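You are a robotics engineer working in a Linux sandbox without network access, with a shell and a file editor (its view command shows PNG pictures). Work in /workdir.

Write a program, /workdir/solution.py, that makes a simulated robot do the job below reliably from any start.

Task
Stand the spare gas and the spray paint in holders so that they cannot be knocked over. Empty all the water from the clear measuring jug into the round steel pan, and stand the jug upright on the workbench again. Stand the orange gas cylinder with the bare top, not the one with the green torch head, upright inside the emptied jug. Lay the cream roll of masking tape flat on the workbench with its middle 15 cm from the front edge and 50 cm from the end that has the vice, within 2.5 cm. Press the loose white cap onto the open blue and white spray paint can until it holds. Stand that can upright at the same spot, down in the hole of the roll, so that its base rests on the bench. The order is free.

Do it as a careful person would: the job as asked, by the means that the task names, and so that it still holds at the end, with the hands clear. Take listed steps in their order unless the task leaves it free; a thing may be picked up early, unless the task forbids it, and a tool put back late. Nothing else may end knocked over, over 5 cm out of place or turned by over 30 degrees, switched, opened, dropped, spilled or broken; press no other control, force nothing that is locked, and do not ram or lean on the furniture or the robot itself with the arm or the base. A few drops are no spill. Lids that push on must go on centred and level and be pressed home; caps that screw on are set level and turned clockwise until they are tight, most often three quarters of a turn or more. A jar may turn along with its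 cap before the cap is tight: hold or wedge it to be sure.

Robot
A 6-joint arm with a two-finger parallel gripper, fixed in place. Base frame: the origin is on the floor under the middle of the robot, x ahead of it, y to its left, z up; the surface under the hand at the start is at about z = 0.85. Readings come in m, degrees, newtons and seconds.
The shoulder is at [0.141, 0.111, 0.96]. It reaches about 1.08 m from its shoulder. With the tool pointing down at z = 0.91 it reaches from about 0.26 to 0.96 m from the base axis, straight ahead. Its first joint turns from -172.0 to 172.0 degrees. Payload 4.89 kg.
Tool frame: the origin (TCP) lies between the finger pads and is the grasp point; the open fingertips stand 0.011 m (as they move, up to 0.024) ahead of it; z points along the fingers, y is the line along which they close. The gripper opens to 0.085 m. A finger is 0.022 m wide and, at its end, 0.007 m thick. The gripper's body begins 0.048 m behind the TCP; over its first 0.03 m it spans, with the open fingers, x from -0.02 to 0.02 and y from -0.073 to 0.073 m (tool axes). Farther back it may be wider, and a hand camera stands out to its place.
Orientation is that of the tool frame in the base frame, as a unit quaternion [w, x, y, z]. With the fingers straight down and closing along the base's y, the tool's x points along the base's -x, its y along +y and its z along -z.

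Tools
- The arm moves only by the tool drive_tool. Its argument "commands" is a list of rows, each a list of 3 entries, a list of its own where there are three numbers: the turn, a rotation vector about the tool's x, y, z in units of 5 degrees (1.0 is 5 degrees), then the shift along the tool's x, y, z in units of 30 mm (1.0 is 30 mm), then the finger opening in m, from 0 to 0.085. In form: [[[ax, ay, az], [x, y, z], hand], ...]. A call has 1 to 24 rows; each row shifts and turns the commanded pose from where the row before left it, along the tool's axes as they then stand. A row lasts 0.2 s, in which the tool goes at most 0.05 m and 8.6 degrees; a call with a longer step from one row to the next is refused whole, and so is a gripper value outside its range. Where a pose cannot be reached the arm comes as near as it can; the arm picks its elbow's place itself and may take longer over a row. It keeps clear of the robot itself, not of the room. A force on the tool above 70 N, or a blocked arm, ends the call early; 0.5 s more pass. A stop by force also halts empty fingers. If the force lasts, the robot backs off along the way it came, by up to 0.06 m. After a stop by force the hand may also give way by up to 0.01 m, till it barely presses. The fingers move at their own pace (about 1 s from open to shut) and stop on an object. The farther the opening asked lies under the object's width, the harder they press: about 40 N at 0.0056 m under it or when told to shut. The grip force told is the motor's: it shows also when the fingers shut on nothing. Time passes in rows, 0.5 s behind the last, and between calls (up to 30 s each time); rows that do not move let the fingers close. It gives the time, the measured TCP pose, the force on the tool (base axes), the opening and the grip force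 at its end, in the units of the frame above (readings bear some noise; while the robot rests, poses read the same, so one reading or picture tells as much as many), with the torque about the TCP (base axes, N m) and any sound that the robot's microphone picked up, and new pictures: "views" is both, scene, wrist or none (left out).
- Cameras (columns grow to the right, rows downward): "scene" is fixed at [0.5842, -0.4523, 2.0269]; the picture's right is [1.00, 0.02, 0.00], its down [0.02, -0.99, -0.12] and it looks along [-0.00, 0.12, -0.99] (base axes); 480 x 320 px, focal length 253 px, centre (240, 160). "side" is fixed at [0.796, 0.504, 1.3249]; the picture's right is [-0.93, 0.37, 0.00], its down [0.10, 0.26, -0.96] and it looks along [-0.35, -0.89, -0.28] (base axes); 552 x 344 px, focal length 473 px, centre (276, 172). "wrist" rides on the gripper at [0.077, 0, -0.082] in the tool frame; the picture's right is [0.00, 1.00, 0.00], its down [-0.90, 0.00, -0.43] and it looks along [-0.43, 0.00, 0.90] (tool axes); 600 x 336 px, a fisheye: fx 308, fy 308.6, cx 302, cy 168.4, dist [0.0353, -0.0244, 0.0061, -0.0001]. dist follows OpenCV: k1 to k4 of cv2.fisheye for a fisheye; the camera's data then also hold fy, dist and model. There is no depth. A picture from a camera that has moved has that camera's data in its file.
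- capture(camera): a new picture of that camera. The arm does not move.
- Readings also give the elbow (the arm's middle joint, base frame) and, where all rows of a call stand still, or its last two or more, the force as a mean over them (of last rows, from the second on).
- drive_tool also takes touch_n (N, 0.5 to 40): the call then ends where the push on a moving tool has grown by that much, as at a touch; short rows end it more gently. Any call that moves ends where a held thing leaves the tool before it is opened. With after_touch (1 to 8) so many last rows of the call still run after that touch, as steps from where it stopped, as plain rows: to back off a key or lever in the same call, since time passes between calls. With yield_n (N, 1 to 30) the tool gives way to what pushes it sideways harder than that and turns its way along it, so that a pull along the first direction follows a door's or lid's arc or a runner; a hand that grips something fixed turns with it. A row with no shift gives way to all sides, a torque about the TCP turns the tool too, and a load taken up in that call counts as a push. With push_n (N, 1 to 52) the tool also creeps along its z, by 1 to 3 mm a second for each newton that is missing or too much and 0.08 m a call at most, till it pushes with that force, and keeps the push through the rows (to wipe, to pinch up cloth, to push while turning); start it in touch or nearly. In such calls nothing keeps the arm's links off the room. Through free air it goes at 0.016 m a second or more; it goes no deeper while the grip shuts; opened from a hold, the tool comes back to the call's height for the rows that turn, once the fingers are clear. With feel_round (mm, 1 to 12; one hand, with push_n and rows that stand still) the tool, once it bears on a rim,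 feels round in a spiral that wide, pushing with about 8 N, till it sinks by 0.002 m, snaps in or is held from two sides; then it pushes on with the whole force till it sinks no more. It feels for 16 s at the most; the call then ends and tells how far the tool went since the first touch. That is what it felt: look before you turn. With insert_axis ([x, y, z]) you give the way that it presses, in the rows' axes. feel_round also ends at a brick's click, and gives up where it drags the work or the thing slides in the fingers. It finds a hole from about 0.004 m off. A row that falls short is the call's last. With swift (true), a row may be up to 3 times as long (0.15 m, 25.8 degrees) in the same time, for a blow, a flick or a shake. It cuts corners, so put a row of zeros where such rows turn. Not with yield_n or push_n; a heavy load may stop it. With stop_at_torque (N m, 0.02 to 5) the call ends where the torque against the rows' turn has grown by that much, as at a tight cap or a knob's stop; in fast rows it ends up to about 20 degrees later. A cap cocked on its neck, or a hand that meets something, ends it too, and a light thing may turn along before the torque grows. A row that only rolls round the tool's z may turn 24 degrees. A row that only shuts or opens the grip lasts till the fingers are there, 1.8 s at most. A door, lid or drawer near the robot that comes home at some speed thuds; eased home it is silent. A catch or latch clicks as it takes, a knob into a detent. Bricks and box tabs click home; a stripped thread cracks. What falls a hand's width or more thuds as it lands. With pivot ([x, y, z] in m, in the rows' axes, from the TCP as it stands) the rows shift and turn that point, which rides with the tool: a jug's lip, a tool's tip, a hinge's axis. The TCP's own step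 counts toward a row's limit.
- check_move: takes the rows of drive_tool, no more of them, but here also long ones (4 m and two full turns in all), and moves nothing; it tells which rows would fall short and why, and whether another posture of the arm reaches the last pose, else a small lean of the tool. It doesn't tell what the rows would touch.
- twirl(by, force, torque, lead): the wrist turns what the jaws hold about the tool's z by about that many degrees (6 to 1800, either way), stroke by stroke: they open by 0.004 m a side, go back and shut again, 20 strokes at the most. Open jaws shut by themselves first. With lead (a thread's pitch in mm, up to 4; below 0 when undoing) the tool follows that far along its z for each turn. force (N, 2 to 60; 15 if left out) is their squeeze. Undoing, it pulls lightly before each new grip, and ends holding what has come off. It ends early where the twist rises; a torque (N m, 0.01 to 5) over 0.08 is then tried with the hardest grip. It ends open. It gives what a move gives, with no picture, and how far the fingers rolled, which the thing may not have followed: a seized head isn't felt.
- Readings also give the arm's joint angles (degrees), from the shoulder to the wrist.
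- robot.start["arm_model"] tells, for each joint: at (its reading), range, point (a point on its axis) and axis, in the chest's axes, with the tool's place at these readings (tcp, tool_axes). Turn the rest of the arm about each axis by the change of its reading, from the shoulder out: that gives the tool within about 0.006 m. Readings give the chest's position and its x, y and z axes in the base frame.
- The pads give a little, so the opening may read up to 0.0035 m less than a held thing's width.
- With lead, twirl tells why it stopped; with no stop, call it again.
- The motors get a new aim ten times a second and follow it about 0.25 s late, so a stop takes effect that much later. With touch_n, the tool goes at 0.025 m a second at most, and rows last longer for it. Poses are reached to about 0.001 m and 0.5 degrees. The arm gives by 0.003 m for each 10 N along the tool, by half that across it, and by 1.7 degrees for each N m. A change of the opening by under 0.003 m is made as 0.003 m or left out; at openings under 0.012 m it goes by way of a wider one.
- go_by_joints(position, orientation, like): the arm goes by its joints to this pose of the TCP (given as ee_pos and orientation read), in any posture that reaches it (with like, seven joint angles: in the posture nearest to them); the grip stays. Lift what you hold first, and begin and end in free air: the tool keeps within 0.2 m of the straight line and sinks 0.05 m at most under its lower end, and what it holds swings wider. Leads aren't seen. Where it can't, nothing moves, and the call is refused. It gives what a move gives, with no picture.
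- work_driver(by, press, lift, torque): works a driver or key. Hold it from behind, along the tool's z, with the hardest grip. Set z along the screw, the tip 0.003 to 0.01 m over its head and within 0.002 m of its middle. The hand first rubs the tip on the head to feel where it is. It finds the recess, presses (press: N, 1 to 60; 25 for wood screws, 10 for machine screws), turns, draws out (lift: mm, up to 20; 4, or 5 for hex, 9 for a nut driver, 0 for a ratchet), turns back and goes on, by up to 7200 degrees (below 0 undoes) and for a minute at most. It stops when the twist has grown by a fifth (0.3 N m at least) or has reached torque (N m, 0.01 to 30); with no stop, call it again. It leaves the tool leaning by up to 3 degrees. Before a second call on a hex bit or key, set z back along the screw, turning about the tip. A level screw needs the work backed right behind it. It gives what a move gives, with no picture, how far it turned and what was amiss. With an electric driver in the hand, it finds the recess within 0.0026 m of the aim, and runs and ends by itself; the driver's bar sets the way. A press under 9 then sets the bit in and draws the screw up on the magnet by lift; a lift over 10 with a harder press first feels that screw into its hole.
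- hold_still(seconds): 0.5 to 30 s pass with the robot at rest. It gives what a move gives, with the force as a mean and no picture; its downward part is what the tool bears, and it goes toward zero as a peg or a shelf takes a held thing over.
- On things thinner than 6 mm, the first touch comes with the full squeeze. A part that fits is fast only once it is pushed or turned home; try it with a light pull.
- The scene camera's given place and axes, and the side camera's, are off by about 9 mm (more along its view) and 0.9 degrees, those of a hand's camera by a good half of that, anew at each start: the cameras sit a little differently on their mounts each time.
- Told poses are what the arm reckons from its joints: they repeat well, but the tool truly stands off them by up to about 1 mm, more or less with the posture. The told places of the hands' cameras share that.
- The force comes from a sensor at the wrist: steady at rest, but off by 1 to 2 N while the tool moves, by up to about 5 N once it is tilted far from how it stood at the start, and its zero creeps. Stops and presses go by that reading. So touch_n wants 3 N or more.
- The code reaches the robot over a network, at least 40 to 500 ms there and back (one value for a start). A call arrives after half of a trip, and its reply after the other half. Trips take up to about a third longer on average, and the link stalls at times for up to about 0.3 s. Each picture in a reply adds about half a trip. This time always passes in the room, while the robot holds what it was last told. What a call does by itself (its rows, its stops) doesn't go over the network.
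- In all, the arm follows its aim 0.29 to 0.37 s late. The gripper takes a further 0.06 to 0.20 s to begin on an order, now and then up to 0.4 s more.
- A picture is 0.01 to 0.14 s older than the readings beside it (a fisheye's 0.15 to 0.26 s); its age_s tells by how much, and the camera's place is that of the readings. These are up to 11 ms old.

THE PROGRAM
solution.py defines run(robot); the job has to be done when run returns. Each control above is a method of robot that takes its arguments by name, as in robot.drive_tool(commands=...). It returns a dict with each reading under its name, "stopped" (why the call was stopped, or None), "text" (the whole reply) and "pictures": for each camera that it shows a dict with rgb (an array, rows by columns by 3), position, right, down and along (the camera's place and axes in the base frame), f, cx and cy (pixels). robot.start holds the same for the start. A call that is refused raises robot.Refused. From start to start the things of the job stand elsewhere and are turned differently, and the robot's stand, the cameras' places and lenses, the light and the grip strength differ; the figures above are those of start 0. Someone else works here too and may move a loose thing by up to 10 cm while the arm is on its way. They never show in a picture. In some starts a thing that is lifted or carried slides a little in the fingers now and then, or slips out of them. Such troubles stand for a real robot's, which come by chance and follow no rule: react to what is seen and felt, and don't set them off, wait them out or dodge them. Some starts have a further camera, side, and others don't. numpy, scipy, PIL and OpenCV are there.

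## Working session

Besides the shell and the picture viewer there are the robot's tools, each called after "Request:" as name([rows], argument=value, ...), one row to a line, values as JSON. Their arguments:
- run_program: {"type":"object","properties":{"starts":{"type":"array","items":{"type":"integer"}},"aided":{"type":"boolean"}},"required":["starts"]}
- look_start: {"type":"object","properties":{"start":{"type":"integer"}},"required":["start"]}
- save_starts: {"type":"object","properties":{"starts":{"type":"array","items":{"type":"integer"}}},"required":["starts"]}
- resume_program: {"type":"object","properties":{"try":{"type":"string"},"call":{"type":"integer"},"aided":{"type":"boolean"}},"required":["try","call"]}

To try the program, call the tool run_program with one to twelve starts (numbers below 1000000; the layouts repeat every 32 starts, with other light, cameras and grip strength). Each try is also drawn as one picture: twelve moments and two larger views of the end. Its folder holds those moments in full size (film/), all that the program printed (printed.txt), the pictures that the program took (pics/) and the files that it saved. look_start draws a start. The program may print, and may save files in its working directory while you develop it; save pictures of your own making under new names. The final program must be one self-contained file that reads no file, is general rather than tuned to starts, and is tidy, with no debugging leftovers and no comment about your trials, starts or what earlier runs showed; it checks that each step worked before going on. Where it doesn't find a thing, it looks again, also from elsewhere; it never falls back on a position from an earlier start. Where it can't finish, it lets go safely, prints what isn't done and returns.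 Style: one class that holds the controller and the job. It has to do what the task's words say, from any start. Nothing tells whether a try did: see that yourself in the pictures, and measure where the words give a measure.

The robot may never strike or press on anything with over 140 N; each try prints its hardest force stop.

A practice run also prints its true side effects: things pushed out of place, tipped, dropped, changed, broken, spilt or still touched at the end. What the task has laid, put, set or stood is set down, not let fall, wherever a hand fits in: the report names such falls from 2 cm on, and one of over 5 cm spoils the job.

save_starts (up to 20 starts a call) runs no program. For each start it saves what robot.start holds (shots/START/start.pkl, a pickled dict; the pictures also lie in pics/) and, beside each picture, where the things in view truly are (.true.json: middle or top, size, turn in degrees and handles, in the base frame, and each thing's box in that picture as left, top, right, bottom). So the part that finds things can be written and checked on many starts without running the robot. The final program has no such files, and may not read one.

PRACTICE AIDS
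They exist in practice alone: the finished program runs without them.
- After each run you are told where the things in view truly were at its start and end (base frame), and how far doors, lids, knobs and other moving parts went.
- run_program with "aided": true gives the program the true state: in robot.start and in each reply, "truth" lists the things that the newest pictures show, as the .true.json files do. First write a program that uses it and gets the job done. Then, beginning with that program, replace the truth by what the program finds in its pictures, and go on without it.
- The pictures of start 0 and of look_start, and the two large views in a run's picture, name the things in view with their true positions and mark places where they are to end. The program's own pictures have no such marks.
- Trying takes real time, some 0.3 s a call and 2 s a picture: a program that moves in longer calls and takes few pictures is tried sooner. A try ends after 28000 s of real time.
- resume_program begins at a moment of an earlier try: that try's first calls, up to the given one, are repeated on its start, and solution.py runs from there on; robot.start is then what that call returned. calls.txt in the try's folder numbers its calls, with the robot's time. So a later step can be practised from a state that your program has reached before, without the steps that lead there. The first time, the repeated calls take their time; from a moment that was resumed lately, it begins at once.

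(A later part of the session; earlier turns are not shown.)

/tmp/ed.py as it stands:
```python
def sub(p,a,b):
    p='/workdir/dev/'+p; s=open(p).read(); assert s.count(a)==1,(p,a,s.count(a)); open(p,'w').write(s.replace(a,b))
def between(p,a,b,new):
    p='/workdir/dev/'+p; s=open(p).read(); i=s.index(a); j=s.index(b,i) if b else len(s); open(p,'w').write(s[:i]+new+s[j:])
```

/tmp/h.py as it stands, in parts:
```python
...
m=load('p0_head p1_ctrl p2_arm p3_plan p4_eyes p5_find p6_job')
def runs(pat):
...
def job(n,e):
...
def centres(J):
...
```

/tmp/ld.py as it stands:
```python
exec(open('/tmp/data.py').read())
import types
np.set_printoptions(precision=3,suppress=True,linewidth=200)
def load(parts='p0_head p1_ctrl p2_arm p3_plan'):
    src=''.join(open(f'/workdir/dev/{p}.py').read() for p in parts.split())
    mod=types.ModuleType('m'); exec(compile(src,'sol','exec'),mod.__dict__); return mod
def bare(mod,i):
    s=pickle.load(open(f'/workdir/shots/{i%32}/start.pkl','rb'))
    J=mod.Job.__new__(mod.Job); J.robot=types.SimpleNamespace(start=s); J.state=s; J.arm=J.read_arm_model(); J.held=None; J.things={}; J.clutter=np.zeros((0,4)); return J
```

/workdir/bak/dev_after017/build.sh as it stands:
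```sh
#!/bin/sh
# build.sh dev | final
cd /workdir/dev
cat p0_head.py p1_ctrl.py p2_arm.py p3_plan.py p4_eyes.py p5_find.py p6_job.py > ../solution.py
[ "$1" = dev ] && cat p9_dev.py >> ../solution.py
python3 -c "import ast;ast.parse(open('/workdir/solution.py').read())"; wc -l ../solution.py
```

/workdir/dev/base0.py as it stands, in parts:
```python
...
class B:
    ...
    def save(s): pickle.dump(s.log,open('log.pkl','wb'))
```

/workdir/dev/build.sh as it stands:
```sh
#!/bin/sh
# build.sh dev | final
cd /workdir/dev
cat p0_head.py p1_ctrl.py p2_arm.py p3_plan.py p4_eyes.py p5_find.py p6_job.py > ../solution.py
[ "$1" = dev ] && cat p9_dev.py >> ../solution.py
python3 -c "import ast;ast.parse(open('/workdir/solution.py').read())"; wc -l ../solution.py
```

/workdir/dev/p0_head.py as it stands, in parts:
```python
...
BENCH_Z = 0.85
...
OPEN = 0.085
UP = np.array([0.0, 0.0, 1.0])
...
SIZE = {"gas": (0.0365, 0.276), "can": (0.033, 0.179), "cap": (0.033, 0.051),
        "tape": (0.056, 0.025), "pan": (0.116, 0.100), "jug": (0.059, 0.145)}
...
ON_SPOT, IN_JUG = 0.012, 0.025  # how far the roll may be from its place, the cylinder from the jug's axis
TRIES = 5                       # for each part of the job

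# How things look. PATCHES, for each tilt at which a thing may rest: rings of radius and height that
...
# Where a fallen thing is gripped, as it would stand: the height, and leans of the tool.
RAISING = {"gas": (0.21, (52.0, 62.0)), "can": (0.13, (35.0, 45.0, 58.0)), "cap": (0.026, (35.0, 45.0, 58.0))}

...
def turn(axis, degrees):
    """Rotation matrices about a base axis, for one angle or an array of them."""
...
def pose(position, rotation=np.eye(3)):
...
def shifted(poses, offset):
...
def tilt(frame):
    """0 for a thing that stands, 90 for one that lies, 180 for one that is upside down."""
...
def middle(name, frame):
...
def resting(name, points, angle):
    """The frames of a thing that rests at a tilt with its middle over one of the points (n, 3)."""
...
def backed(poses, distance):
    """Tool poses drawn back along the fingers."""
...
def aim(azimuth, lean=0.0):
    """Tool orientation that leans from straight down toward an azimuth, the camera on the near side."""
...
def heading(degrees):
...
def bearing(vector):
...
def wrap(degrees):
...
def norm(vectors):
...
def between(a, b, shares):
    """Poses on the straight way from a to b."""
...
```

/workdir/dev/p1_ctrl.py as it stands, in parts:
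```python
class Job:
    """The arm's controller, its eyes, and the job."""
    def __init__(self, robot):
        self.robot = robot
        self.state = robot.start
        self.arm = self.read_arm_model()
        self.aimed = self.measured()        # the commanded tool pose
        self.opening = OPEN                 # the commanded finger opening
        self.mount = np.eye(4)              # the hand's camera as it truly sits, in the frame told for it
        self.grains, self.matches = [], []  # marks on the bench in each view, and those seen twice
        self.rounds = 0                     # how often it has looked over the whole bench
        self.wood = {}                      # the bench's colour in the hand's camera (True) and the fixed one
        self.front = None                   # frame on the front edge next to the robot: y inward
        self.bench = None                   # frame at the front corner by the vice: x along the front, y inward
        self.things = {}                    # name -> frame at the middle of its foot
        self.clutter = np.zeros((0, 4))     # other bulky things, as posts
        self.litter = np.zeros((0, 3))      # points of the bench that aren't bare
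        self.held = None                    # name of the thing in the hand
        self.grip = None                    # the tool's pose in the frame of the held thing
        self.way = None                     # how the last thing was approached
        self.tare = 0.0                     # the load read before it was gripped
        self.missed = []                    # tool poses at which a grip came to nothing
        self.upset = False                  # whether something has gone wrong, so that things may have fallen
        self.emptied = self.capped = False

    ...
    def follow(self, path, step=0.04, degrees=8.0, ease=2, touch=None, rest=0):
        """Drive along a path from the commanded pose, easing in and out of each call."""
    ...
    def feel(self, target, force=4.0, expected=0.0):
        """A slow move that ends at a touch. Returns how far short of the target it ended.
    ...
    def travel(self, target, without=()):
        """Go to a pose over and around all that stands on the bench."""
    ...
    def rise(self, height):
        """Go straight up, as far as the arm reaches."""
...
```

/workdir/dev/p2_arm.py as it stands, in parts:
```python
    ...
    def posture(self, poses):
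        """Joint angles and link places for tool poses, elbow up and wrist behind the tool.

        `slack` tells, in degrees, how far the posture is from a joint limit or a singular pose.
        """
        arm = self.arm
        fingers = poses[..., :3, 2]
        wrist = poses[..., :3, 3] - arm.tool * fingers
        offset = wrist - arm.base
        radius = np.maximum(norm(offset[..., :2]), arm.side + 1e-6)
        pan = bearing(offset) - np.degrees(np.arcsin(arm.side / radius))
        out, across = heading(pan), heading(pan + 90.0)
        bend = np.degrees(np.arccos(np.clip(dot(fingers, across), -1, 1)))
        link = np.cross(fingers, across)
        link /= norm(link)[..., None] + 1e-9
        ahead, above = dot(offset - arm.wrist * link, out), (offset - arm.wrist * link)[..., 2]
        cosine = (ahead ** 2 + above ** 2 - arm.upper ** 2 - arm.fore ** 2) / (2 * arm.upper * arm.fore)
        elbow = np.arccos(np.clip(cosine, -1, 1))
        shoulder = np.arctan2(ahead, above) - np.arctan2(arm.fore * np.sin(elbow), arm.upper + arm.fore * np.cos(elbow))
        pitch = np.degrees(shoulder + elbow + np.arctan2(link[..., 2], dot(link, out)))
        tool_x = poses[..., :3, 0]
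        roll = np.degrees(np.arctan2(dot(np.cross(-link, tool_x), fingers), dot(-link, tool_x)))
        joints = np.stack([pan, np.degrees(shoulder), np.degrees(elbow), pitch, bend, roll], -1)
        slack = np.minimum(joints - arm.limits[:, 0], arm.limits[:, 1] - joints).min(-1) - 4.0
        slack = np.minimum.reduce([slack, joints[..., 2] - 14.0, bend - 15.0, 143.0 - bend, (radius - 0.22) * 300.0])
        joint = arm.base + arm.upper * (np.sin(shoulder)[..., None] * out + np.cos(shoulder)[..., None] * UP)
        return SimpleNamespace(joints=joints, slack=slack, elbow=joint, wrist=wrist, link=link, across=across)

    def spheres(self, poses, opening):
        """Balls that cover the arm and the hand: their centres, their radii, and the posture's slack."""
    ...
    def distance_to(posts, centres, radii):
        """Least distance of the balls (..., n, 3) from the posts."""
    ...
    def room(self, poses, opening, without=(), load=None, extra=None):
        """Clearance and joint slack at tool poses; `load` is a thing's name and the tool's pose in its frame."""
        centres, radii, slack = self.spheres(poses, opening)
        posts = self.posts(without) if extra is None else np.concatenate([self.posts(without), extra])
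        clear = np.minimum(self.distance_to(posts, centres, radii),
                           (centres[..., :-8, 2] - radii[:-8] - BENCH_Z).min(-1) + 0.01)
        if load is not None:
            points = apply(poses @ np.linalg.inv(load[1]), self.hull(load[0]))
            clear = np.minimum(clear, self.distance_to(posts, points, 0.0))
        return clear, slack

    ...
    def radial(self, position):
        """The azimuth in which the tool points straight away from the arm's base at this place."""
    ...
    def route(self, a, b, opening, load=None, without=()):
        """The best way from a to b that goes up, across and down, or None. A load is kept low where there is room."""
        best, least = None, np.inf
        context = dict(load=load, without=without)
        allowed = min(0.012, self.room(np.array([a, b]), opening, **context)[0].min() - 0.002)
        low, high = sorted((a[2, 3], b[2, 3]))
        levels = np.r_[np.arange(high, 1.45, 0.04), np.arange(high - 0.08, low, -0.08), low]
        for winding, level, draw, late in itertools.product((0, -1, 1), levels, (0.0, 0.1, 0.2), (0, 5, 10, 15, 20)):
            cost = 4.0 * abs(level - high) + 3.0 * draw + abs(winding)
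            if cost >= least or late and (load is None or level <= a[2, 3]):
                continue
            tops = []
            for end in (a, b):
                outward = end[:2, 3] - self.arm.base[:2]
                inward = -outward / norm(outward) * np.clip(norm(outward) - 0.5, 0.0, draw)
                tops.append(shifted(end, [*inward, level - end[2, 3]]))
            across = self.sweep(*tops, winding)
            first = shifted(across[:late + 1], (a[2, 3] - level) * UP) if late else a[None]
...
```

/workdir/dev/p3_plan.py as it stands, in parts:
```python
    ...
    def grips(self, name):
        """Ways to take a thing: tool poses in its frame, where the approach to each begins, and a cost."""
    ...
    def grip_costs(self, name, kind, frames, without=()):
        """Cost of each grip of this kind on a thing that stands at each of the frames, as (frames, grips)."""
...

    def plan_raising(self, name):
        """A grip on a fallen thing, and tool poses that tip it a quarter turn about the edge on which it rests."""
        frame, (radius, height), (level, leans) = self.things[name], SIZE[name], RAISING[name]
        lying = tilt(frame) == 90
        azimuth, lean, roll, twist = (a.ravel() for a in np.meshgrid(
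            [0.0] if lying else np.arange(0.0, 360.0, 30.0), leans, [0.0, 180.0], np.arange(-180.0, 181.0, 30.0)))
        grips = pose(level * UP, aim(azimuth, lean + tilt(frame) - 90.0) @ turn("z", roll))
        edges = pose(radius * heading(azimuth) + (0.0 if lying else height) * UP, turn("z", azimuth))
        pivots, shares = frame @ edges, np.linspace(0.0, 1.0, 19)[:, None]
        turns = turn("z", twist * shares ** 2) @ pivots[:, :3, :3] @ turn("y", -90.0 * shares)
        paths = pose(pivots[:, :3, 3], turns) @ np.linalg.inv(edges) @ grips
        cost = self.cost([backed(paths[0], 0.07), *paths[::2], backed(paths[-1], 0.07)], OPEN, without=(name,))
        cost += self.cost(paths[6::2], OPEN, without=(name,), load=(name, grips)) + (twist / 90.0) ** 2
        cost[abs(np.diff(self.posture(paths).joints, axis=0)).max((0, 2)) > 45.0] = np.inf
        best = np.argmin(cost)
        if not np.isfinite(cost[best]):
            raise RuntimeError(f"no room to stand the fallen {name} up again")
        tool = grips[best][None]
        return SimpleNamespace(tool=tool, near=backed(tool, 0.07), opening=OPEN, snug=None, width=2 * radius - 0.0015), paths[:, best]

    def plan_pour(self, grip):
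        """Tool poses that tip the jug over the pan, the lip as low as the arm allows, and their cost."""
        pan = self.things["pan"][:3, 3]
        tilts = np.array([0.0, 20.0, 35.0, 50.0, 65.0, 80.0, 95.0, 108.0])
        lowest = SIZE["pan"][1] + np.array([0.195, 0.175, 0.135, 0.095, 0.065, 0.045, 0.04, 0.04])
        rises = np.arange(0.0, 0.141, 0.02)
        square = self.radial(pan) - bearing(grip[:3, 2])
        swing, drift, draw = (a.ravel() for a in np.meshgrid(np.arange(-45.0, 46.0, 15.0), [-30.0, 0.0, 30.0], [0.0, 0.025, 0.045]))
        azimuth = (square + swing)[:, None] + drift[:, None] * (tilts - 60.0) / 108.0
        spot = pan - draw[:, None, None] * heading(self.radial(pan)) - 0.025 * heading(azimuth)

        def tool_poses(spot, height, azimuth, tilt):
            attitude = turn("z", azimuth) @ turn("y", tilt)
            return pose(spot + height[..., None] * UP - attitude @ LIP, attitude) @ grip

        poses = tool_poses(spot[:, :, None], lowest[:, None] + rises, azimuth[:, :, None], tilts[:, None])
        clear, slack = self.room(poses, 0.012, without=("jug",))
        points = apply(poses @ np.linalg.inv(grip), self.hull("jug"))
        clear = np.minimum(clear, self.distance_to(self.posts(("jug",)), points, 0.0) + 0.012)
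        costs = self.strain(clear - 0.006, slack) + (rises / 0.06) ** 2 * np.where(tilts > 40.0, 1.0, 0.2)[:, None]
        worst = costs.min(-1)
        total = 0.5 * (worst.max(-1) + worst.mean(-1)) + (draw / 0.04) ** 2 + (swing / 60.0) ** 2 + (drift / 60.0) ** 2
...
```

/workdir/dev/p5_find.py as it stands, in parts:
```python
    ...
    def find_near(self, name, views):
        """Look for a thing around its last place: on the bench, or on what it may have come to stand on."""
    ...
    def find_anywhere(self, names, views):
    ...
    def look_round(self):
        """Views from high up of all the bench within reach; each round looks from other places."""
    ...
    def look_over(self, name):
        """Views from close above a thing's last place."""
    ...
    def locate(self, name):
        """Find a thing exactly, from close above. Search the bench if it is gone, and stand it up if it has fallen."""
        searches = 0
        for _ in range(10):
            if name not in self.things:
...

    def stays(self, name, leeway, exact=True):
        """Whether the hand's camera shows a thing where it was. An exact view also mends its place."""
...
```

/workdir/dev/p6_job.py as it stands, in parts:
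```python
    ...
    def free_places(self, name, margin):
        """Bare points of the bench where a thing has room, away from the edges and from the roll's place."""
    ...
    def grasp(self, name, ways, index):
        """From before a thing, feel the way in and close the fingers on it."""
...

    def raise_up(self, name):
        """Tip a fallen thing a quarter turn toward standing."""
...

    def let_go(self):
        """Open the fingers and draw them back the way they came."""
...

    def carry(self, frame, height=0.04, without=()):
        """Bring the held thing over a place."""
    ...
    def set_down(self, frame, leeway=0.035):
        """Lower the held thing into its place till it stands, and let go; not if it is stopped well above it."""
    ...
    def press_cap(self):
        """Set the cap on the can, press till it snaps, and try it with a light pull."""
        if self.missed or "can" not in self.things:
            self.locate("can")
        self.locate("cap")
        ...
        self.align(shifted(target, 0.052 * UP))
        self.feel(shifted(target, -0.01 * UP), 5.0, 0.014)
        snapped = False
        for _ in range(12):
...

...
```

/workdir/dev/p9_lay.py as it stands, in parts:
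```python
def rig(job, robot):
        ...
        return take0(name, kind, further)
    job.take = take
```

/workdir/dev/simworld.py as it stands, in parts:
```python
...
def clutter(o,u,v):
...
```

Request:
run_program(starts=[0], aided=true)

```text
start 0: the program ran to its end; ended at 363 s after 702 calls; force stops 0; side effects: none; picture: runs/018_start0/film.png
truly, at the start (base frame, m): measuring jug middle [0.594, -0.206, 0.922], turned -104.0 degrees; quench pan middle [0.593, -0.641, 0.9], turned -25.0 degrees; workbench top top [0.813, -0.318, 0.85], turned -135.0 degrees; gas cylinder middle [0.763, -0.076, 0.988], turned 127.0 degrees; masking tape middle [0.273, -0.554, 0.862], turned 50.0 degrees; spray can middle [0.45, -0.496, 0.939], turned -27.0 degrees
truly, at the end (base frame, m): measuring jug middle [0.594, -0.206, 0.922], turned -104.0 degrees; quench pan middle [0.593, -0.641, 0.9], turned -25.0 degrees; workbench top top [0.813, -0.318, 0.85], turned -135.0 degrees; gas cylinder middle [0.763, -0.076, 0.988], turned 127.0 degrees; masking tape middle [0.273, -0.554, 0.862], turned 50.0 degrees; spray can middle [0.45, -0.496, 0.939], turned -27.0 degrees; lid middle [0.212, -0.453, 0.876], turned -135.0 degrees; vice jaw middle [0.028, -0.551, 0.92], slid to 0.0 (shut 0.0, open 0.08); vice screw bar middle [-0.025, -0.498, 0.896], turned to 0.0 degrees (shut 0.0, open 200.0)
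truly, parts that move: vice jaw slides from 0 (shut) to 80 (open) mm: 0 at the start, 0 to 0 on the way, 0 at the end; vice screw bar turns from 0 (shut) to 200 (open) degrees: 0 at the start, 0 to 0 on the way, 0 at the end
```

```bash
cd /workdir; cat > /tmp/a3.py <<'E'
exec(open('/tmp/h.py').read())
import re,collections
np.set_printoptions(precision=3,suppress=True,linewidth=150)
P=pickle.load(open('runs/018_start0/probe.pkl','rb'))
C=collections.Counter(re.sub(r'[\d.]+','#',t)[:160] for _,t in P)
for k,v in C.most_common(6): print(v,k)
print([t for _,t in P if 'body' in t][0][:600])
E
python3 /tmp/a3.py
```

```text
665 every row is in reach
8 would fall short: row # (row #: the arm would meet the robot's body; short by # m and # degrees; no clear posture reaches the last pose from here; it does with 
5 would fall short: row #, # (row #: the arm would meet the robot's body; short by # m and # degrees; no clear posture reaches the last pose from here; it does wi
3 would fall short: row #, #, #, # (row #: the arm would meet the robot's body; short by # m and # degrees; no clear posture reaches the last pose from here; it d
3 would fall short: row #, #, #, #, #, #, #, #, # (row #: the arm would meet the robot's body; short by # m and # degrees; no clear posture reaches the last pose 
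2 would fall short: row #, #, #, #, # (row #: the arm would meet the robot's body; short by # m and # degrees; another posture of the arm reaches the last pose)
would fall short: row 17, 18, 19, 20 (row 17: the arm would meet the robot's body; short by 0.003 m and 3.0 degrees; no clear posture reaches the last pose from here; it does with the tool turned by [8.0, -12.0, 1.0] degrees about the base axes)
```

```bash
cd /workdir; cat > /tmp/a3.py <<'E'
exec(open('/tmp/h.py').read())
import re,collections
np.set_printoptions(precision=3,suppress=True,linewidth=170)
P=pickle.load(open('runs/018_start0/probe.pkl','rb'))
s=pickle.load(open("/workdir/shots/0/start.pkl",'rb')); J=m.Job(types.SimpleNamespace(start=s))
good=[];bad=[]
for path,t in P:
    if 'every row' in t: good+=list(path[1:])
    elif 'body' in t:
        r=int(re.search(r'\(row (\d+)',t)[1]); good+=list(path[1:max(1,r-1)]); bad.append(path[r])
    else: print(t[:150])
good=np.array(good);bad=np.array(bad); print(len(good),len(bad))
def feats(T):
    c,r,sl=J.spheres(T,0.085)
    # arm balls: 0-3 upper, 4-11 fore, 12,13 wrist1, 14.. ; hand from 17
    d=m.norm(c[:,17:,None]-c[:,None,:14])-r[17:,None]-r[None,:14]
    return d,sl
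d,sl=feats(bad); j=J.posture(bad).joints
for i in np.argsort(j[:,3]):
    k=np.unravel_index(np.argmin(d[i,2:]),d[i,2:].shape); print(j[i].round(0),round(sl[i]),round(d[i,2:].min(),3),int(k[0])+2,int(k[1]))
dg,sg=feats(good); g=dg[:,2:].min((1,2))[sg>0]; print(np.percentile(g,[0,.1,.5,1,2,5,10,20]))
E
python3 /tmp/a3.py
```

```text
13823 35
[ -85.   71.    8.  -14.  103. -123.] -6 -0.016 12 7
[-18.  54.  43.   1. 115.  57.] 28 -0.019 9 8
[-15.  66.  21.   1. 122. -73.] 7 -0.012 13 8
[ -6.  45.  36.   3. 130. -65.] 13 -0.015 13 8
[-57.  27.  82.  11. 140.  51.] 3 0.008 10 10
[-65.  38.  55.  21. 150.  91.] -7 0.008 10 10
[-109.   22.   99.   60.   28.   13.] 13 0.079 2 13
[-114.   -9.  115.   61.   37.   82.] 22 0.076 2 13
[-114.   -8.  106.   62.   43.    2.] 28 0.074 2 13
[-112.   19.  101.   68.   50.  -73.] 35 0.071 2 13
[-110.   18.   97.   73.   43. -130.] 28 0.074 2 13
[-110.  -22.  137.   81.   17.  -46.] 2 0.081 2 13
[-110.  -18.  116.   82.   36.   27.] 21 0.076 2 13
[-111.   -4.  121.   82.   59.  -29.] 39 0.067 2 13
[-112.  -12.  116.   85.   32.   34.] 17 0.077 2 13
[-110.   -9.  125.   85.   41.  -28.] 26 0.075 2 13
[-109.  -16.  116.   92.   40.  -69.] 25 0.075 2 13
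[ -54.   24.   83.   92.  149. -140.] -6 0.016 2 13
[-110.   24.  103.   96.   50.   64.] 35 0.071 2 13
[-110.   -8.  118.   97.   47.  -64.] 32 0.072 2 13
[ -60.   12.   97.   97.  148. -139.] -5 0.016 2 13
[-110.  -25.  121.   99.   51.   63.] 36 0.071 2 13
[-110.  -17.  135.  100.   55.   -9.] 25 0.069 2 13
[-109.  -11.  119.  105.   48.   11.] 33 0.072 2 13
[-108.  -11.  127.  108.   46.   20.] 31 0.073 2 13
[ -54.  -10.  126.  108.  151. -121.] -8 0.014 14 12
[-117.  -27.  148.  132.   49.  -64.] 12 0.072 2 13
[   2.    8.   99.  136.  145. -118.] -2 0.017 2 13
[-107.   -9.  134.  151.   32.   18.] 17 0.078 2 13
[ -1.  -6. 139. 156. 151. -98.] -8 0.015 2 13
[-115.  -14.  163.  185.   56.  117.] -3 0.069 2 13
[-109.    2.  145.  191.   33. -127.] 15 0.077 2 13
[-112.   23.  137.  217.   46.  -90.] 23 0.073 2 13
[-110.   29.  154.  268.   50.   -1.] 1 0.071 2 13
[-63.  50. 137. 270. 104.  19.] -1 0.039 2 9
[-0.038 -0.016 -0.006  0.001  0.014  0.025  0.032  0.039]
```

```bash
cd /workdir; cat >> /tmp/a3.py <<'E'
jg=J.posture(good).joints
print('pan',np.percentile(jg[:,0],[0,.1,.5,1,2,5,100]))
for i in np.argsort(jg[:,0])[:8]: print(jg[i].round(0))
k=np.argsort(dg[:,2:].min((1,2)))[:12]
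for i in k: print('near',jg[i].round(0),round(sg[i]),dg[i,2:].min().round(3),np.unravel_index(np.argmin(dg[i,2:]),dg[i,2:].shape))
pans=[];dd=[]
for n,L in runs('014,015'):
    Jn=job(n,L[-1]); T=np.array([e['T'] for e in L]); p=Jn.posture(T).joints[:,0]; pans.append((p.min(),p.max())); dd.append(feats(T)[0][:,2:].min())
print(np.round(pans).T); print(np.round(dd,3))
E
python3 /tmp/a3.py | tail -27
```

```text
[-110.   29.  154.  268.   50.   -1.] 1 0.071 2 13
[-63.  50. 137. 270. 104.  19.] -1 0.039 2 9
[-0.038 -0.016 -0.006  0.001  0.014  0.025  0.032  0.039]
pan [-114.619 -110.584 -106.599 -104.168 -100.72   -94.947    9.279]
[-115.  -11.  159.  176.   39.   45.]
[-114.    4.  104.   54.   20.   11.]
[-114.    8.  104.   57.   46.  -42.]
[-114.  -21.  156.  166.   54.  100.]
[-113.    4.  102.   57.   24.   12.]
[-113.  -15.  155.  166.   41.   41.]
[-112.    6.  104.   60.   47.  -39.]
[-112.  -22.  153.  158.   53.   92.]
near [-69.  79.  11.  -1. 127. -15.] -3 -0.049 (np.int64(3), np.int64(9))
near [-69.  74.  18.   6. 124. -16.] 4 -0.038 (np.int64(3), np.int64(9))
near [  4.  48.  76.  20. 142. -21.] 1 -0.035 (np.int64(3), np.int64(10))
near [ -3.  41.  59.  28. 150. -14.] -7 -0.034 (np.int64(3), np.int64(10))
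near [  2.  46.  74.  22. 139. -21.] 4 -0.03 (np.int64(3), np.int64(10))
near [ -4.  40.  58.  31. 147. -14.] -4 -0.03 (np.int64(3), np.int64(10))
near [-69.  69.  24.  11. 122. -16.] 10 -0.028 (np.int64(3), np.int64(9))
near [-10.  39. 109. 253. 145. -54.] -2 -0.027 (np.int64(3), np.int64(10))
near [-64.  25. 103. 144. 147. -37.] -4 -0.026 (np.int64(3), np.int64(12))
near [ -9.  30. 114. 233. 147. -39.] -4 -0.026 (np.int64(3), np.int64(12))
near [  1.  45.  72.  25. 136. -20.] 7 -0.025 (np.int64(3), np.int64(10))
near [ -5.  39.  58.  33. 144. -15.] -1 -0.024 (np.int64(3), np.int64(10))
[[ -91.  -99.  -93.  -91.  -91.  -97.  -89.  -90.  -93.  -85.  -85.  -90.  -95.  -96. -100.  -89.  -97.  -93.  -90.  -97.  -93.  -93.  -87.  -59.]
 [  -2.  -16.   -8.  -10.  -18.   -8.    4.  -13.  -18.  -12.  -11.  -14.  -12.   -4.    6.  -13.  -16.   -8.  -12.  -16.  -11.  -14.  -14.   58.]]
[0.034 0.042 0.038 0.044 0.043 0.03  0.044 0.032 0.035 0.04  0.04  0.026 0.04  0.042 0.041 0.044 0.044 0.044 0.025 0.026 0.044 0.032 0.041 0.021]
```

View /workdir/runs/017_start98/film/11_783s.png

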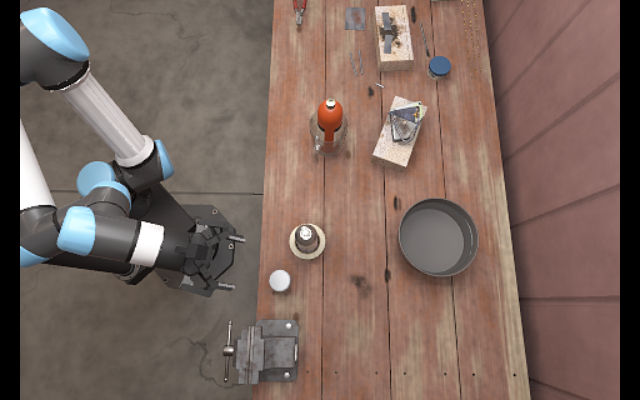

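```bash
cd /workdir; cat > /tmp/b0.py <<'E'
exec(open('/tmp/h.py').read())
import sys
np.set_printoptions(precision=2,suppress=True,linewidth=170)
out=[]
for n,L in runs('014,015'):
    e=[e for e in L if 'stays' in e['tag'] or 'glimpse' in e['tag']][0]
    J=job(n,e)
    c=[J.plan_pour(t).cost for t in J.grips('jug').tool]
    out.append(c+[J.grip_costs(k,k,J.things[k][None]).min() for k in ('jug','gas','can','cap','tape')])
out=np.array(out)
if len(sys.argv)>1: np.save('/tmp/b0.npy',out)
else: print(np.c_[out,out-np.load('/tmp/b0.npy')][np.nan_to_num(abs(out-np.load('/tmp/b0.npy'))).max(1)>0.05])
E
python3 /tmp/b0.py save
cat > /tmp/e1.py <<'E'
exec(open('/tmp/ed.py').read())
sub('p2_arm.py',"""        slack = np.minimum.reduce([slack, joints[..., 2] - 14.0, bend - 15.0, 143.0 - bend, (radius - 0.22) * 300.0])
""","""        slack = np.minimum.reduce([slack, joints[..., 2] - 14.0, bend - 15.0, 143.0 - bend,
                                   (106.0 - abs(wrap(pan))) * 3.0, (radius - 0.22) * 300.0])
""")
sub('p2_arm.py',"""`slack` tells, in degrees, how far the posture is from a joint limit or a singular pose.""",
"""`slack` tells, in degrees, how far the posture is from a joint limit, the robot's stand or a singular pose.""")
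sub('p2_arm.py',"""        clear = np.minimum(self.distance_to(posts, centres, radii),
                           (centres[..., :-8, 2] - radii[:-8] - BENCH_Z).min(-1) + 0.01)
""","""        hand, forearm = slice(-10, None), slice(6, 12)
        own = norm(centres[..., hand, None, :] - centres[..., None, forearm, :]) - radii[hand, None] - radii[forearm]
        clear = np.minimum.reduce([self.distance_to(posts, centres, radii), own.min((-1, -2)) - 0.003,
                                   (centres[..., :-8, 2] - radii[:-8] - BENCH_Z).min(-1) + 0.01])
""")
sub('p2_arm.py',"if cost >= least or late and (load is None or level <= a[2, 3]):","if cost >= least or late and (load is None or level == a[2, 3]):")
E
python3 /tmp/e1.py; python3 /tmp/b0.py
```

```text
[[0.08 0.13  inf 0.69 0.   0.03 0.78 0.   0.05  nan 0.01 0.   0.   0.  ]
 [0.07 0.13 0.06 0.11 0.03 0.03 0.   0.   0.06 0.   0.   0.   0.   0.  ]
 [0.07 0.13  inf 0.   0.   0.02 0.   0.   0.06  nan 0.   0.   0.   0.  ]
 [0.13 0.13 0.78 0.   0.   0.03 0.   0.   0.06 0.   0.   0.   0.   0.  ]
 [0.13 0.13 0.21 0.   0.   0.02 0.   0.   0.06 0.   0.   0.   0.   0.  ]
 [0.07 0.13 1.07 1.54 0.   0.06 0.   0.   0.06 0.   0.   0.   0.   0.  ]]/tmp/b0.py:12: RuntimeWarning: invalid value encountered in subtract
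  else: print(np.c_[out,out-np.load('/tmp/b0.npy')][np.nan_to_num(abs(out-np.load('/tmp/b0.npy'))).max(1)>0.05])
```

```bash
cd /workdir; cat > /tmp/e2.py <<'E'
exec(open('/tmp/ed.py').read())
between('p3_plan.py',"    def plan_raising(","    def plan_pour(",'''    def plan_raising(self, name, frame):
        """A grip on a fallen thing, tool poses that tip it a quarter turn about the edge on which it rests, and a cost."""
        (radius, height), (level, leans) = SIZE[name], RAISING[name]
        lying = tilt(frame) == 90
        azimuth, lean, roll, twist = (a.ravel() for a in np.meshgrid(
            [0.0] if lying else np.arange(0.0, 360.0, 30.0), leans, [0.0, 180.0], np.arange(-180.0, 181.0, 30.0)))
        grips = pose(level * UP, aim(azimuth, lean + tilt(frame) - 90.0) @ turn("z", roll))
        edges = pose(radius * heading(azimuth) + (0.0 if lying else height) * UP, turn("z", azimuth))
        pivots, shares = frame @ edges, np.linspace(0.0, 1.0, 19)[:, None]
        turns = turn("z", twist * shares ** 2) @ pivots[:, :3, :3] @ turn("y", -90.0 * shares)
        paths = pose(pivots[:, :3, 3], turns) @ np.linalg.inv(edges) @ grips
        ends = backed(paths[[0, -1]], 0.07)
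        cost = self.cost([*ends, *shifted(ends, 0.1 * UP), *paths[::2]], OPEN, without=(name,))
        cost += self.cost(paths[6::2], OPEN, without=(name,), load=(name, grips)) + (twist / 90.0) ** 2
        cost[abs(np.diff(self.posture(paths).joints, axis=0)).max((0, 2)) > 45.0] = np.inf
        best = np.argmin(cost)
        return SimpleNamespace(grip=grips[best], path=paths[:, best], cost=cost[best])

''')
between('p6_job.py',"    def raise_up(","    def let_go(",'''    def take_fallen(self, name, grip):
        ways = SimpleNamespace(tool=grip[None], near=backed(grip[None], 0.07), opening=OPEN, snug=None,
                               width=2 * SIZE[name][0] - 0.0015)
        self.opening = OPEN
        self.travel(shifted(self.things[name] @ ways.near[0], 0.05 * UP))
        self.grasp(name, ways, 0)

    def raise_up(self, name):
        """Tip a fallen thing a quarter turn toward standing, or else lay it where there is room for that."""
        plan = self.plan_raising(name, self.things[name])
        if plan.cost > 6.0 / (1 + len(self.missed)) and self.lay_in_the_open(name, plan.cost - 1.0):
            return
        if not np.isfinite(plan.cost):
            raise RuntimeError(f"no room to stand the fallen {name} up again")
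        self.take_fallen(name, plan.grip)
        self.follow(shifted(plan.path[1:], 0.002 * UP), 0.008, 2.5, rest=1)
        self.feel(shifted(self.aimed, -0.01 * UP), 4.0, 0.01)
        self.things[name] = plan.path[-1] @ np.linalg.inv(plan.grip)
        self.let_go()

    def lay_in_the_open(self, name, limit):
        """Move a fallen thing to where raising it costs less than the limit. False if that can't be done."""
        frame = self.things[name]
        centre = middle(name, frame)
        points = self.free_places(name, 0.05)
        places = resting(name, points[np.argsort(norm(points - centre))[:60:6]], tilt(frame))[::2]
        azimuths = bearing(frame[:3, 2]) + np.arange(0.0, 360.0, 180.0 if tilt(frame) == 90 else 30.0)
        tools = pose(centre + 0.003 * UP, aim(azimuths))
        grips = np.linalg.inv(frame) @ tools
        costs = self.cost([tools, backed(tools, 0.12)], OPEN, without=(name,)) + self.cost(
            [places[:, None] @ grips], OPEN, without=(name,), load=(name, grips))
        raising = np.array([self.plan_raising(name, place).cost for place in places])
        costs += np.where(raising < limit, raising, np.inf)[:, None]
        if not np.isfinite(costs.min()):
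            return False
        place, grip = np.unravel_index(np.argmin(costs), costs.shape)
        self.take_fallen(name, grips[grip])
        self.rise(0.04)
        self.carry(places[place])
        self.set_down(places[place])
        self.things[name] = places[place]
        return True

''')
between('p5_find.py',"        searches = 0\n","    def stays(",'''        for _ in range(16):
            if name not in self.things:
                self.searches[name] += 1
                if self.searches[name] > SEARCHES:
                    break
                self.rise(BENCH_Z + 0.4 - self.aimed[2, 3])
                self.find_anywhere([name], self.look_round())
                continue
            last, views = self.things[name], self.look_over(name)
            frame = self.find_near(name, views)
            if frame is None:
                del self.things[name]
                continue
            self.things[name] = frame
            if norm(middle(name, frame) - middle(name, last)) < 0.035 and tilt(frame) == tilt(last):
                self.searches[name] = 0
                if tilt(frame) == 0:
                    return views
                self.raise_up(name)
        raise RuntimeError(f"can't find the {name} standing on the bench")

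''')
sub('p0_head.py',"TRIES = 5                       # for each part of the job\n","TRIES, SEARCHES = 5, 6          # for each part of the job; of the whole bench for a lost thing\n")
sub('p1_ctrl.py',"        self.wood = {} ","        self.searches = collections.Counter()   # ... and how often in vain for each thing\n        self.wood = {} ")
sub('p6_job.py','''        if self.missed or "can" not in self.things:
''','''        if self.missed or "can" not in self.things or tilt(self.things["can"]):
''')
between('p6_job.py',"        self.feel(shifted(target, -0.01 * UP), 5.0, 0.014)\n","        snapped = False",'''        if self.feel(shifted(target, -0.01 * UP), 5.0, 0.014) > 0.028:
            self.rise(0.04)
            self.missed.append(target)
            raise RuntimeError("the cap doesn't go over the can")
''')
E
python3 /tmp/e2.py
cat > /tmp/a4.py <<'E'
exec(open('/tmp/h.py').read())
np.set_printoptions(precision=3,suppress=True,linewidth=170)
for n,L in runs('017'):
    done=set()
    for i,e in enumerate(L):
        for name,f in e['things'].items():
            if m.tilt(f) and name not in done and i+2<len(L) and name in L[i+2]['things']:
                e2=L[i+2]; f=e2['things'][name]
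                if not m.tilt(f): e2=e; f=e['things'][name]
                done.add(name); J=job(n,e2); J.aimed=e2['T']; J.state=dict(opening=0.085); t=time.time()
                p=J.plan_raising(name,f); t=time.time()-t
                r=J.route(e2['T'],m.shifted(f@m.backed(p.grip,.07),.05*m.UP),.085) if np.isfinite(p.cost) else None
                s=''
                if p.cost>3:
                    J.take_fallen=lambda name,g:None; J.rise=lambda h:None; J.carry=lambda f:None; J.set_down=lambda f:None
                    t0=time.time(); ok=J.lay_in_the_open(name,p.cost-1); s=f"{ok} {m.middle(name,J.things[name])} {J.plan_raising(name,J.things[name]).cost:.1f} {time.time()-t0:.1f}s"
                print(n,name,m.middle(name,f),round(p.cost,1),r is not None,s)
E
python3 /tmp/a4.py
```

```text
017_start100 can [ 0.506 -0.32   0.883] 0.4 True 
017_start102 gas [ 0.774 -0.187  0.886] 0.5 True 
017_start102 can [ 0.45  -0.615  0.883] inf False True [ 0.377 -0.686  0.883] 0.8 6.7s
017_start102 cap [ 0.273 -0.543  0.883] inf False False [ 0.273 -0.543  0.883] inf 6.0s
017_start103 gas [0.807 0.014 0.886] 0.4 True 
017_start103 can [ 0.538 -0.328  0.883] 1.2 True 
017_start105 gas [ 0.85  -0.079  0.886] 0.5 True 
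017_start105 can [ 0.611 -0.51   0.883] 4.6 True True [ 0.389 -0.701  0.883] 1.6 5.9s
017_start105 cap [ 0.309 -0.577  0.883] 6.1 True True [ 0.643 -0.446  0.883] 4.9 5.3s
017_start107 can [ 0.567 -0.443  0.883] inf False True [ 0.609 -0.492  0.883] 1.9 6.2s
017_start107 cap [ 0.27  -0.54   0.883] 5.4 True True [ 0.333 -0.683  0.883] 2.4 6.8s
017_start96 gas [ 0.759 -0.178  0.886] 3.4 True True [ 0.807 -0.015  0.886] 0.3 5.0s
017_start96 can [ 0.483 -0.402  0.883] 2.6 True 
017_start96 cap [ 0.24  -0.506  0.883] 4.3 True True [ 0.235 -0.8    0.883] 2.1 5.1s
017_start98 gas [ 0.757 -0.076  0.886] 1.4 True 
017_start98 can [ 0.499 -0.443  0.883] 2.5 True 
017_start99 can [ 0.561 -0.404  0.883] inf False True [ 0.413 -0.721  0.883] 0.9 6.3s
017_start99 cap [ 0.322 -0.568  0.883] 4.8 True True [ 0.603 -0.444  0.883] 2.1 5.5s
```

```bash
cd /workdir; cat > /tmp/a5.py <<'E'
exec(open('/tmp/h.py').read())
np.set_printoptions(precision=3,suppress=True,linewidth=170)
from types import SimpleNamespace
def diag(J,name,frame):
    (radius, height), (level, leans) = m.SIZE[name], m.RAISING[name]
    for lean in (15,25,35,45,58,70,80):
      for roll in (0,180):
        g=m.pose(level*m.UP,m.aim(0,lean)@m.turn('z',roll)); T=frame@g
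        Ts=np.array([T,m.backed(T,.07),m.shifted(m.backed(T,.07),.1*m.UP)])
        c,s=J.room(Ts,.085,without=(name,)); print(lean,roll,c,s.round(0),J.posture(T).joints.round(0))
for n,i,name in (('017_start99',36,'can'),('017_start102',53,'cap')):
    L=pickle.load(open(f'runs/{n}/log.pkl','rb')); e=L[i-1]; J=job(n,e); print(n,name,J.things[name][:3,2],{k:v[:3,3] for k,v in J.things.items()}); diag(J,name,J.things[name])
E
python3 /tmp/a5.py
```

```text
017_start99 can [ 0.866 -0.5    0.   ] {'pan': array([ 0.69 , -0.802,  0.85 ]), 'gas': array([ 0.628, -0.254,  0.85 ]), 'tape': array([ 0.427, -0.493,  0.85 ]), 'cap': array([ 0.285, -0.523,  0.85 ]), 'jug': array([ 0.626, -0.255,  0.85 ]), 'can': array([ 0.484, -0.36 ,  0.883])}
15 0 [-0.026 -0.035  0.013] [-14. -14. -14.] [-45.  85.   0.  10. 104.  -4.]
15 180 [-0.044 -0.035  0.019] [-14. -14. -14.] [-45.  85.   0.  10. 104. 176.]
25 0 [-0.016 -0.009  0.017] [-14. -14. -14.] [-45.  82.   0.  18. 103.  -6.]
25 180 [-0.024 -0.009  0.025] [-14. -14. -14.] [-45.  82.   0.  18. 103. 174.]
35 0 [0.02  0.02  0.025] [-14. -14. -14.] [-45.  80.   0.  26. 102.  -9.]
35 180 [-0.002  0.02   0.036] [-14. -14. -14.] [-45.  80.   0.  26. 102. 171.]
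45 0 [0.051 0.043 0.035] [ 16. -14. -14.] [-46.  63.  30.  50. 101. -11.]
45 180 [0.019 0.032 0.06 ] [  2. -14. -14.] [-46.  63.  30.  50. 101. 169.]
58 0 [0.05  0.076 0.049] [ 37.  16. -14.] [-47.  51.  51.  72.  99. -14.]
58 180 [0.047 0.046 0.087] [  5.   5. -14.] [-47.  51.  51.  72.  99. 166.]
70 0 [0.046 0.062 0.082] [47. 40. 26.] [-48.  43.  66.  90.  96. -17.]
70 180 [0.046 0.062 0.082] [8. 7. 7.] [-48.  43.  66.  90.  96. 163.]
80 0 [0.04  0.05  0.074] [50. 50. 44.] [-49.  37.  77. 105.  93. -18.]
80 180 [0.04  0.05  0.074] [9. 9. 9.] [-49.  37.  77. 105.  93. 162.]
017_start102 cap [ 0.485 -0.875  0.   ] {'pan': array([ 0.65 , -0.671,  0.85 ]), 'gas': array([ 0.591, -0.261,  0.85 ]), 'tape': array([ 0.391, -0.459,  0.85 ]), 'cap': array([ 0.261, -0.521,  0.883]), 'jug': array([ 0.588, -0.26 ,  0.85 ]), 'can': array([ 0.392, -0.459,  0.85 ])}
15 0 [0.019 0.002 0.012] [ 19. -14. -14.] [-76.  68.  33.  27. 104.  -4.]
15 180 [-0.044 -0.026  0.035] [ -5. -14. -14.] [-76.  68.  33.  27. 104. 176.]
25 0 [0.018 0.024 0.016] [ 31. -14. -14.] [-76.  60.  45.  40. 104.  -7.]
25 180 [-0.024  0.006  0.05 ] [ -2. -14. -14.] [-76.  60.  45.  40. 104. 173.]
35 0 [0.016 0.036 0.023] [ 40.  16. -14.] [-77.  52.  55.  53. 103.  -9.]
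35 180 [-0.002  0.036  0.058] [  0.  -1. -14.] [-77.  52.  55.  53. 103. 171.]
45 0 [0.014 0.03  0.054] [42. 33. 18.] [-77.  45.  65.  66. 101. -12.]
45 180 [0.014 0.03  0.063] [3. 2. 2.] [-77.  45.  65.  66. 101. 168.]
58 0 [0.011 0.022 0.067] [44. 44. 38.] [-78.  37.  77.  83.  99. -15.]
58 180 [0.011 0.022 0.067] [6. 5. 5.] [-78.  37.  77.  83.  99. 165.]
70 0 [0.009 0.02  0.063] [47. 47. 47.] [-79.  30.  88.  99.  96. -17.]
70 180 [0.009 0.02  0.063] [8. 8. 8.] [-79.  30.  88.  99.  96. 163.]
80 0 [0.007 0.013 0.06 ] [50. 50. 50.] [-80.  25.  97. 112.  93. -19.]
80 180 [0.007 0.013 0.06 ] [10. 10. 10.] [-80.  25.  97. 112.  93. 161.]
```

```bash
cd /workdir; cat > /tmp/e3.py <<'E'
exec(open('/tmp/ed.py').read())
sub('p0_head.py','''RAISING = {"gas": (0.21, (52.0, 62.0)), "can": (0.13, (35.0, 45.0, 58.0)), "cap": (0.026, (35.0, 45.0, 58.0))}''',
'''RAISING = {"gas": (0.21, (52.0, 62.0, 74.0)), "can": (0.13, (35.0, 45.0, 58.0, 72.0)), "cap": (0.026, (35.0, 45.0, 58.0))}''')
sub('p3_plan.py',"*shifted(ends, 0.1 * UP)","*shifted(ends, 0.05 * UP)")
E
python3 /tmp/e3.py; python3 /tmp/a4.py | cut -c10-; cat > /tmp/a5.py <<'E'
exec(open('/tmp/h.py').read())
np.set_printoptions(precision=3,suppress=True,linewidth=170)
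n,i,name='017_start102',53,'cap'
L=pickle.load(open(f'runs/{n}/log.pkl','rb')); e=L[i-1]; J=job(n,e); f=J.things[name]; c=m.middle(name,f)
print(J.clutter[m.norm(J.clutter[:,:2]-c[:2])<.3])
tools=m.pose(c+.003*m.UP,m.aim(m.bearing(f[:3,2])+np.array([0,180.]))); print(J.room(tools,.085,without=(name,)))
points = J.free_places(name, 0.05); print(len(points))
places = m.resting(name, points[np.argsort(m.norm(points - c))[:60:6]], 90)[::2]
print(np.array([J.plan_raising(name,p).cost for p in places]).reshape(10,-1))
E
python3 /tmp/a5.py
```

```text
100 can [ 0.506 -0.32   0.883] 0.1 True 
102 gas [ 0.774 -0.187  0.886] 0.5 True 
102 can [ 0.45  -0.615  0.883] 4.1 True True [ 0.377 -0.686  0.883] 0.8 7.7s
102 cap [ 0.273 -0.543  0.883] inf False False [ 0.273 -0.543  0.883] inf 5.6s
103 gas [0.807 0.014 0.886] 0.4 True 
103 can [ 0.538 -0.328  0.883] 1.2 True 
105 gas [ 0.85  -0.079  0.886] 0.3 True 
105 can [ 0.611 -0.51   0.883] 4.6 True True [ 0.389 -0.701  0.883] 1.6 6.7s
105 cap [ 0.309 -0.577  0.883] 4.5 True False [ 0.309 -0.577  0.883] 4.5 4.8s
107 can [ 0.567 -0.443  0.883] 1.5 True 
107 cap [ 0.27  -0.54   0.883] 5.4 True True [ 0.333 -0.683  0.883] 2.4 6.3s
96 gas [ 0.759 -0.178  0.886] 3.0 True 
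96 can [ 0.483 -0.402  0.883] 2.1 True 
96 cap [ 0.24  -0.506  0.883] 4.3 True True [ 0.235 -0.8    0.883] 2.1 5.1s
98 gas [ 0.757 -0.076  0.886] 1.4 True 
98 can [ 0.499 -0.443  0.883] 2.4 True 
99 can [ 0.561 -0.404  0.883] 3.0 True True [ 0.582 -0.593  0.883] 0.3 7.7s
99 cap [ 0.322 -0.568  0.883] 4.8 True True [ 0.603 -0.444  0.883] 2.1 5.5s
[[ 0.037 -0.567  0.11   0.975]
 [ 0.108 -0.651  0.07   0.975]
 [ 0.15  -0.594  0.05   0.975]
 [ 0.038 -0.68   0.03   0.975]
 [ 0.059 -0.701  0.03   0.975]
 [ 0.08  -0.722  0.03   0.975]
 [ 0.179 -0.637  0.03   0.975]
 [ 0.037 -0.453  0.03   0.975]]
(array([0.005, 0.005]), array([53.   , 11.854]))
105
[[  inf   inf   inf   inf   inf   inf   inf   inf   inf   inf   inf   inf]
 [  inf   inf   inf   inf   inf   inf   inf 6.594   inf   inf   inf   inf]
 [3.951   inf   inf   inf   inf   inf   inf 6.63    inf   inf   inf   inf]
 [  inf   inf   inf   inf   inf   inf   inf   inf   inf   inf   inf   inf]
 [  inf   inf   inf   inf   inf   inf   inf   inf   inf   inf   inf   inf]
 [  inf   inf   inf   inf   inf   inf 3.71    inf   inf   inf   inf   inf]
 [  inf   inf   inf   inf   inf   inf   inf   inf   inf   inf   inf   inf]
 [  inf   inf   inf   inf   inf   inf   inf   inf   inf   inf   inf   inf]
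 [  inf   inf   inf   inf   inf   inf   inf   inf   inf   inf   inf   inf]
 [  inf   inf   inf   inf   inf   inf   inf   inf   inf   inf   inf   inf]]
```

```bash
cd /workdir; cat >> /tmp/a5.py <<'E'
print(np.array([m.middle(name,p) for p in places[::12]]))
frame=places[4*12+3]; print(frame[:3,2],J.radial(frame[:3,3]))
(radius, height), (level, leans) = m.SIZE[name], m.RAISING[name]
for lean,roll,twist in ((35,0,0),(35,0,60),(35,0,-60),(58,180,0),(58,180,60),(58,180,-60)):
    g=m.pose(level*m.UP,m.aim(0,lean)@m.turn('z',roll)); edge=m.pose([radius,0,0]); piv=frame@edge; sh=np.linspace(0,1,7)
    path=m.pose(piv[:3,3],m.turn('z',twist*sh**2)@piv[:3,:3]@m.turn('y',-90*sh))@np.linalg.inv(edge)@g
    c,s=J.room(path,.085,without=(name,)); print(lean,roll,twist,c,s.round(0))
E
python3 /tmp/a5.py | tail -17
```

```text
[[ 0.292 -0.643  0.883]
 [ 0.335 -0.686  0.883]
 [ 0.356 -0.707  0.883]
 [ 0.271 -0.75   0.883]
 [ 0.292 -0.771  0.883]
 [ 0.271 -0.792  0.883]
 [ 0.609 -0.451  0.883]
 [ 0.673 -0.43   0.883]
 [ 0.736 -0.366  0.883]
 [ 0.757 -0.26   0.883]]
[0. 1. 0.] -83.01933889584365
35 0 0 [-0.065 -0.012  0.047  0.091  0.094  0.026  0.013] [ -3.  -2.  -2.  -2.  -2. -14. -14.]
35 0 60 [-0.065 -0.012  0.047  0.091  0.094  0.035  0.027] [ -3.  -4.  -9.  -1.  10. -14. -14.]
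35 0 -60 [-0.065 -0.012  0.048  0.092  0.093  0.072  0.034] [-3. -1.  5. 14. 23.  6. 12.]
58 180 0 [ 0.014  0.057  0.071  0.095  0.025  0.009 -0.013] [ 48.  51.  41.   8. -14. -14. -14.]
58 180 60 [ 0.014  0.054  0.062  0.088  0.032  0.026 -0.004] [ 48.  51.  41.   7. -14. -14. -14.]
58 180 -60 [ 0.014  0.061  0.08   0.095  0.016 -0.003 -0.021] [ 48.  50.  41.  12. -14. -14. -14.]
```

```bash
cd /workdir; cat > /tmp/e4.py <<'E'
exec(open('/tmp/ed.py').read())
sub('p6_job.py',"[:60:6]","[:100:5]")
sub('p6_job.py',"plan.cost > 6.0 /","plan.cost > 5.0 /")
sub('p9_lay.py',"    job.take = take\n","""    job.take = take
    plan0, forced = job.plan_raising, set()
    def plan_raising(name, frame):
        p = plan0(name, frame)
        if frame is job.things.get(name) and name not in forced:
            forced.add(name)
            if rng.uniform() < 0.6: p.cost = max(p.cost, 6.0)
            print("      rig: raising cost", name, round(p.cost, 1))
        return p
    job.plan_raising = plan_raising
""")
E
python3 /tmp/e4.py; dev/build.sh dev; cat dev/p9_lay.py >> solution.py; echo 'LAY, SKIP_POUR = ("gas","can","cap"), False' >> solution.py
```

```text
1411 ../solution.py
```

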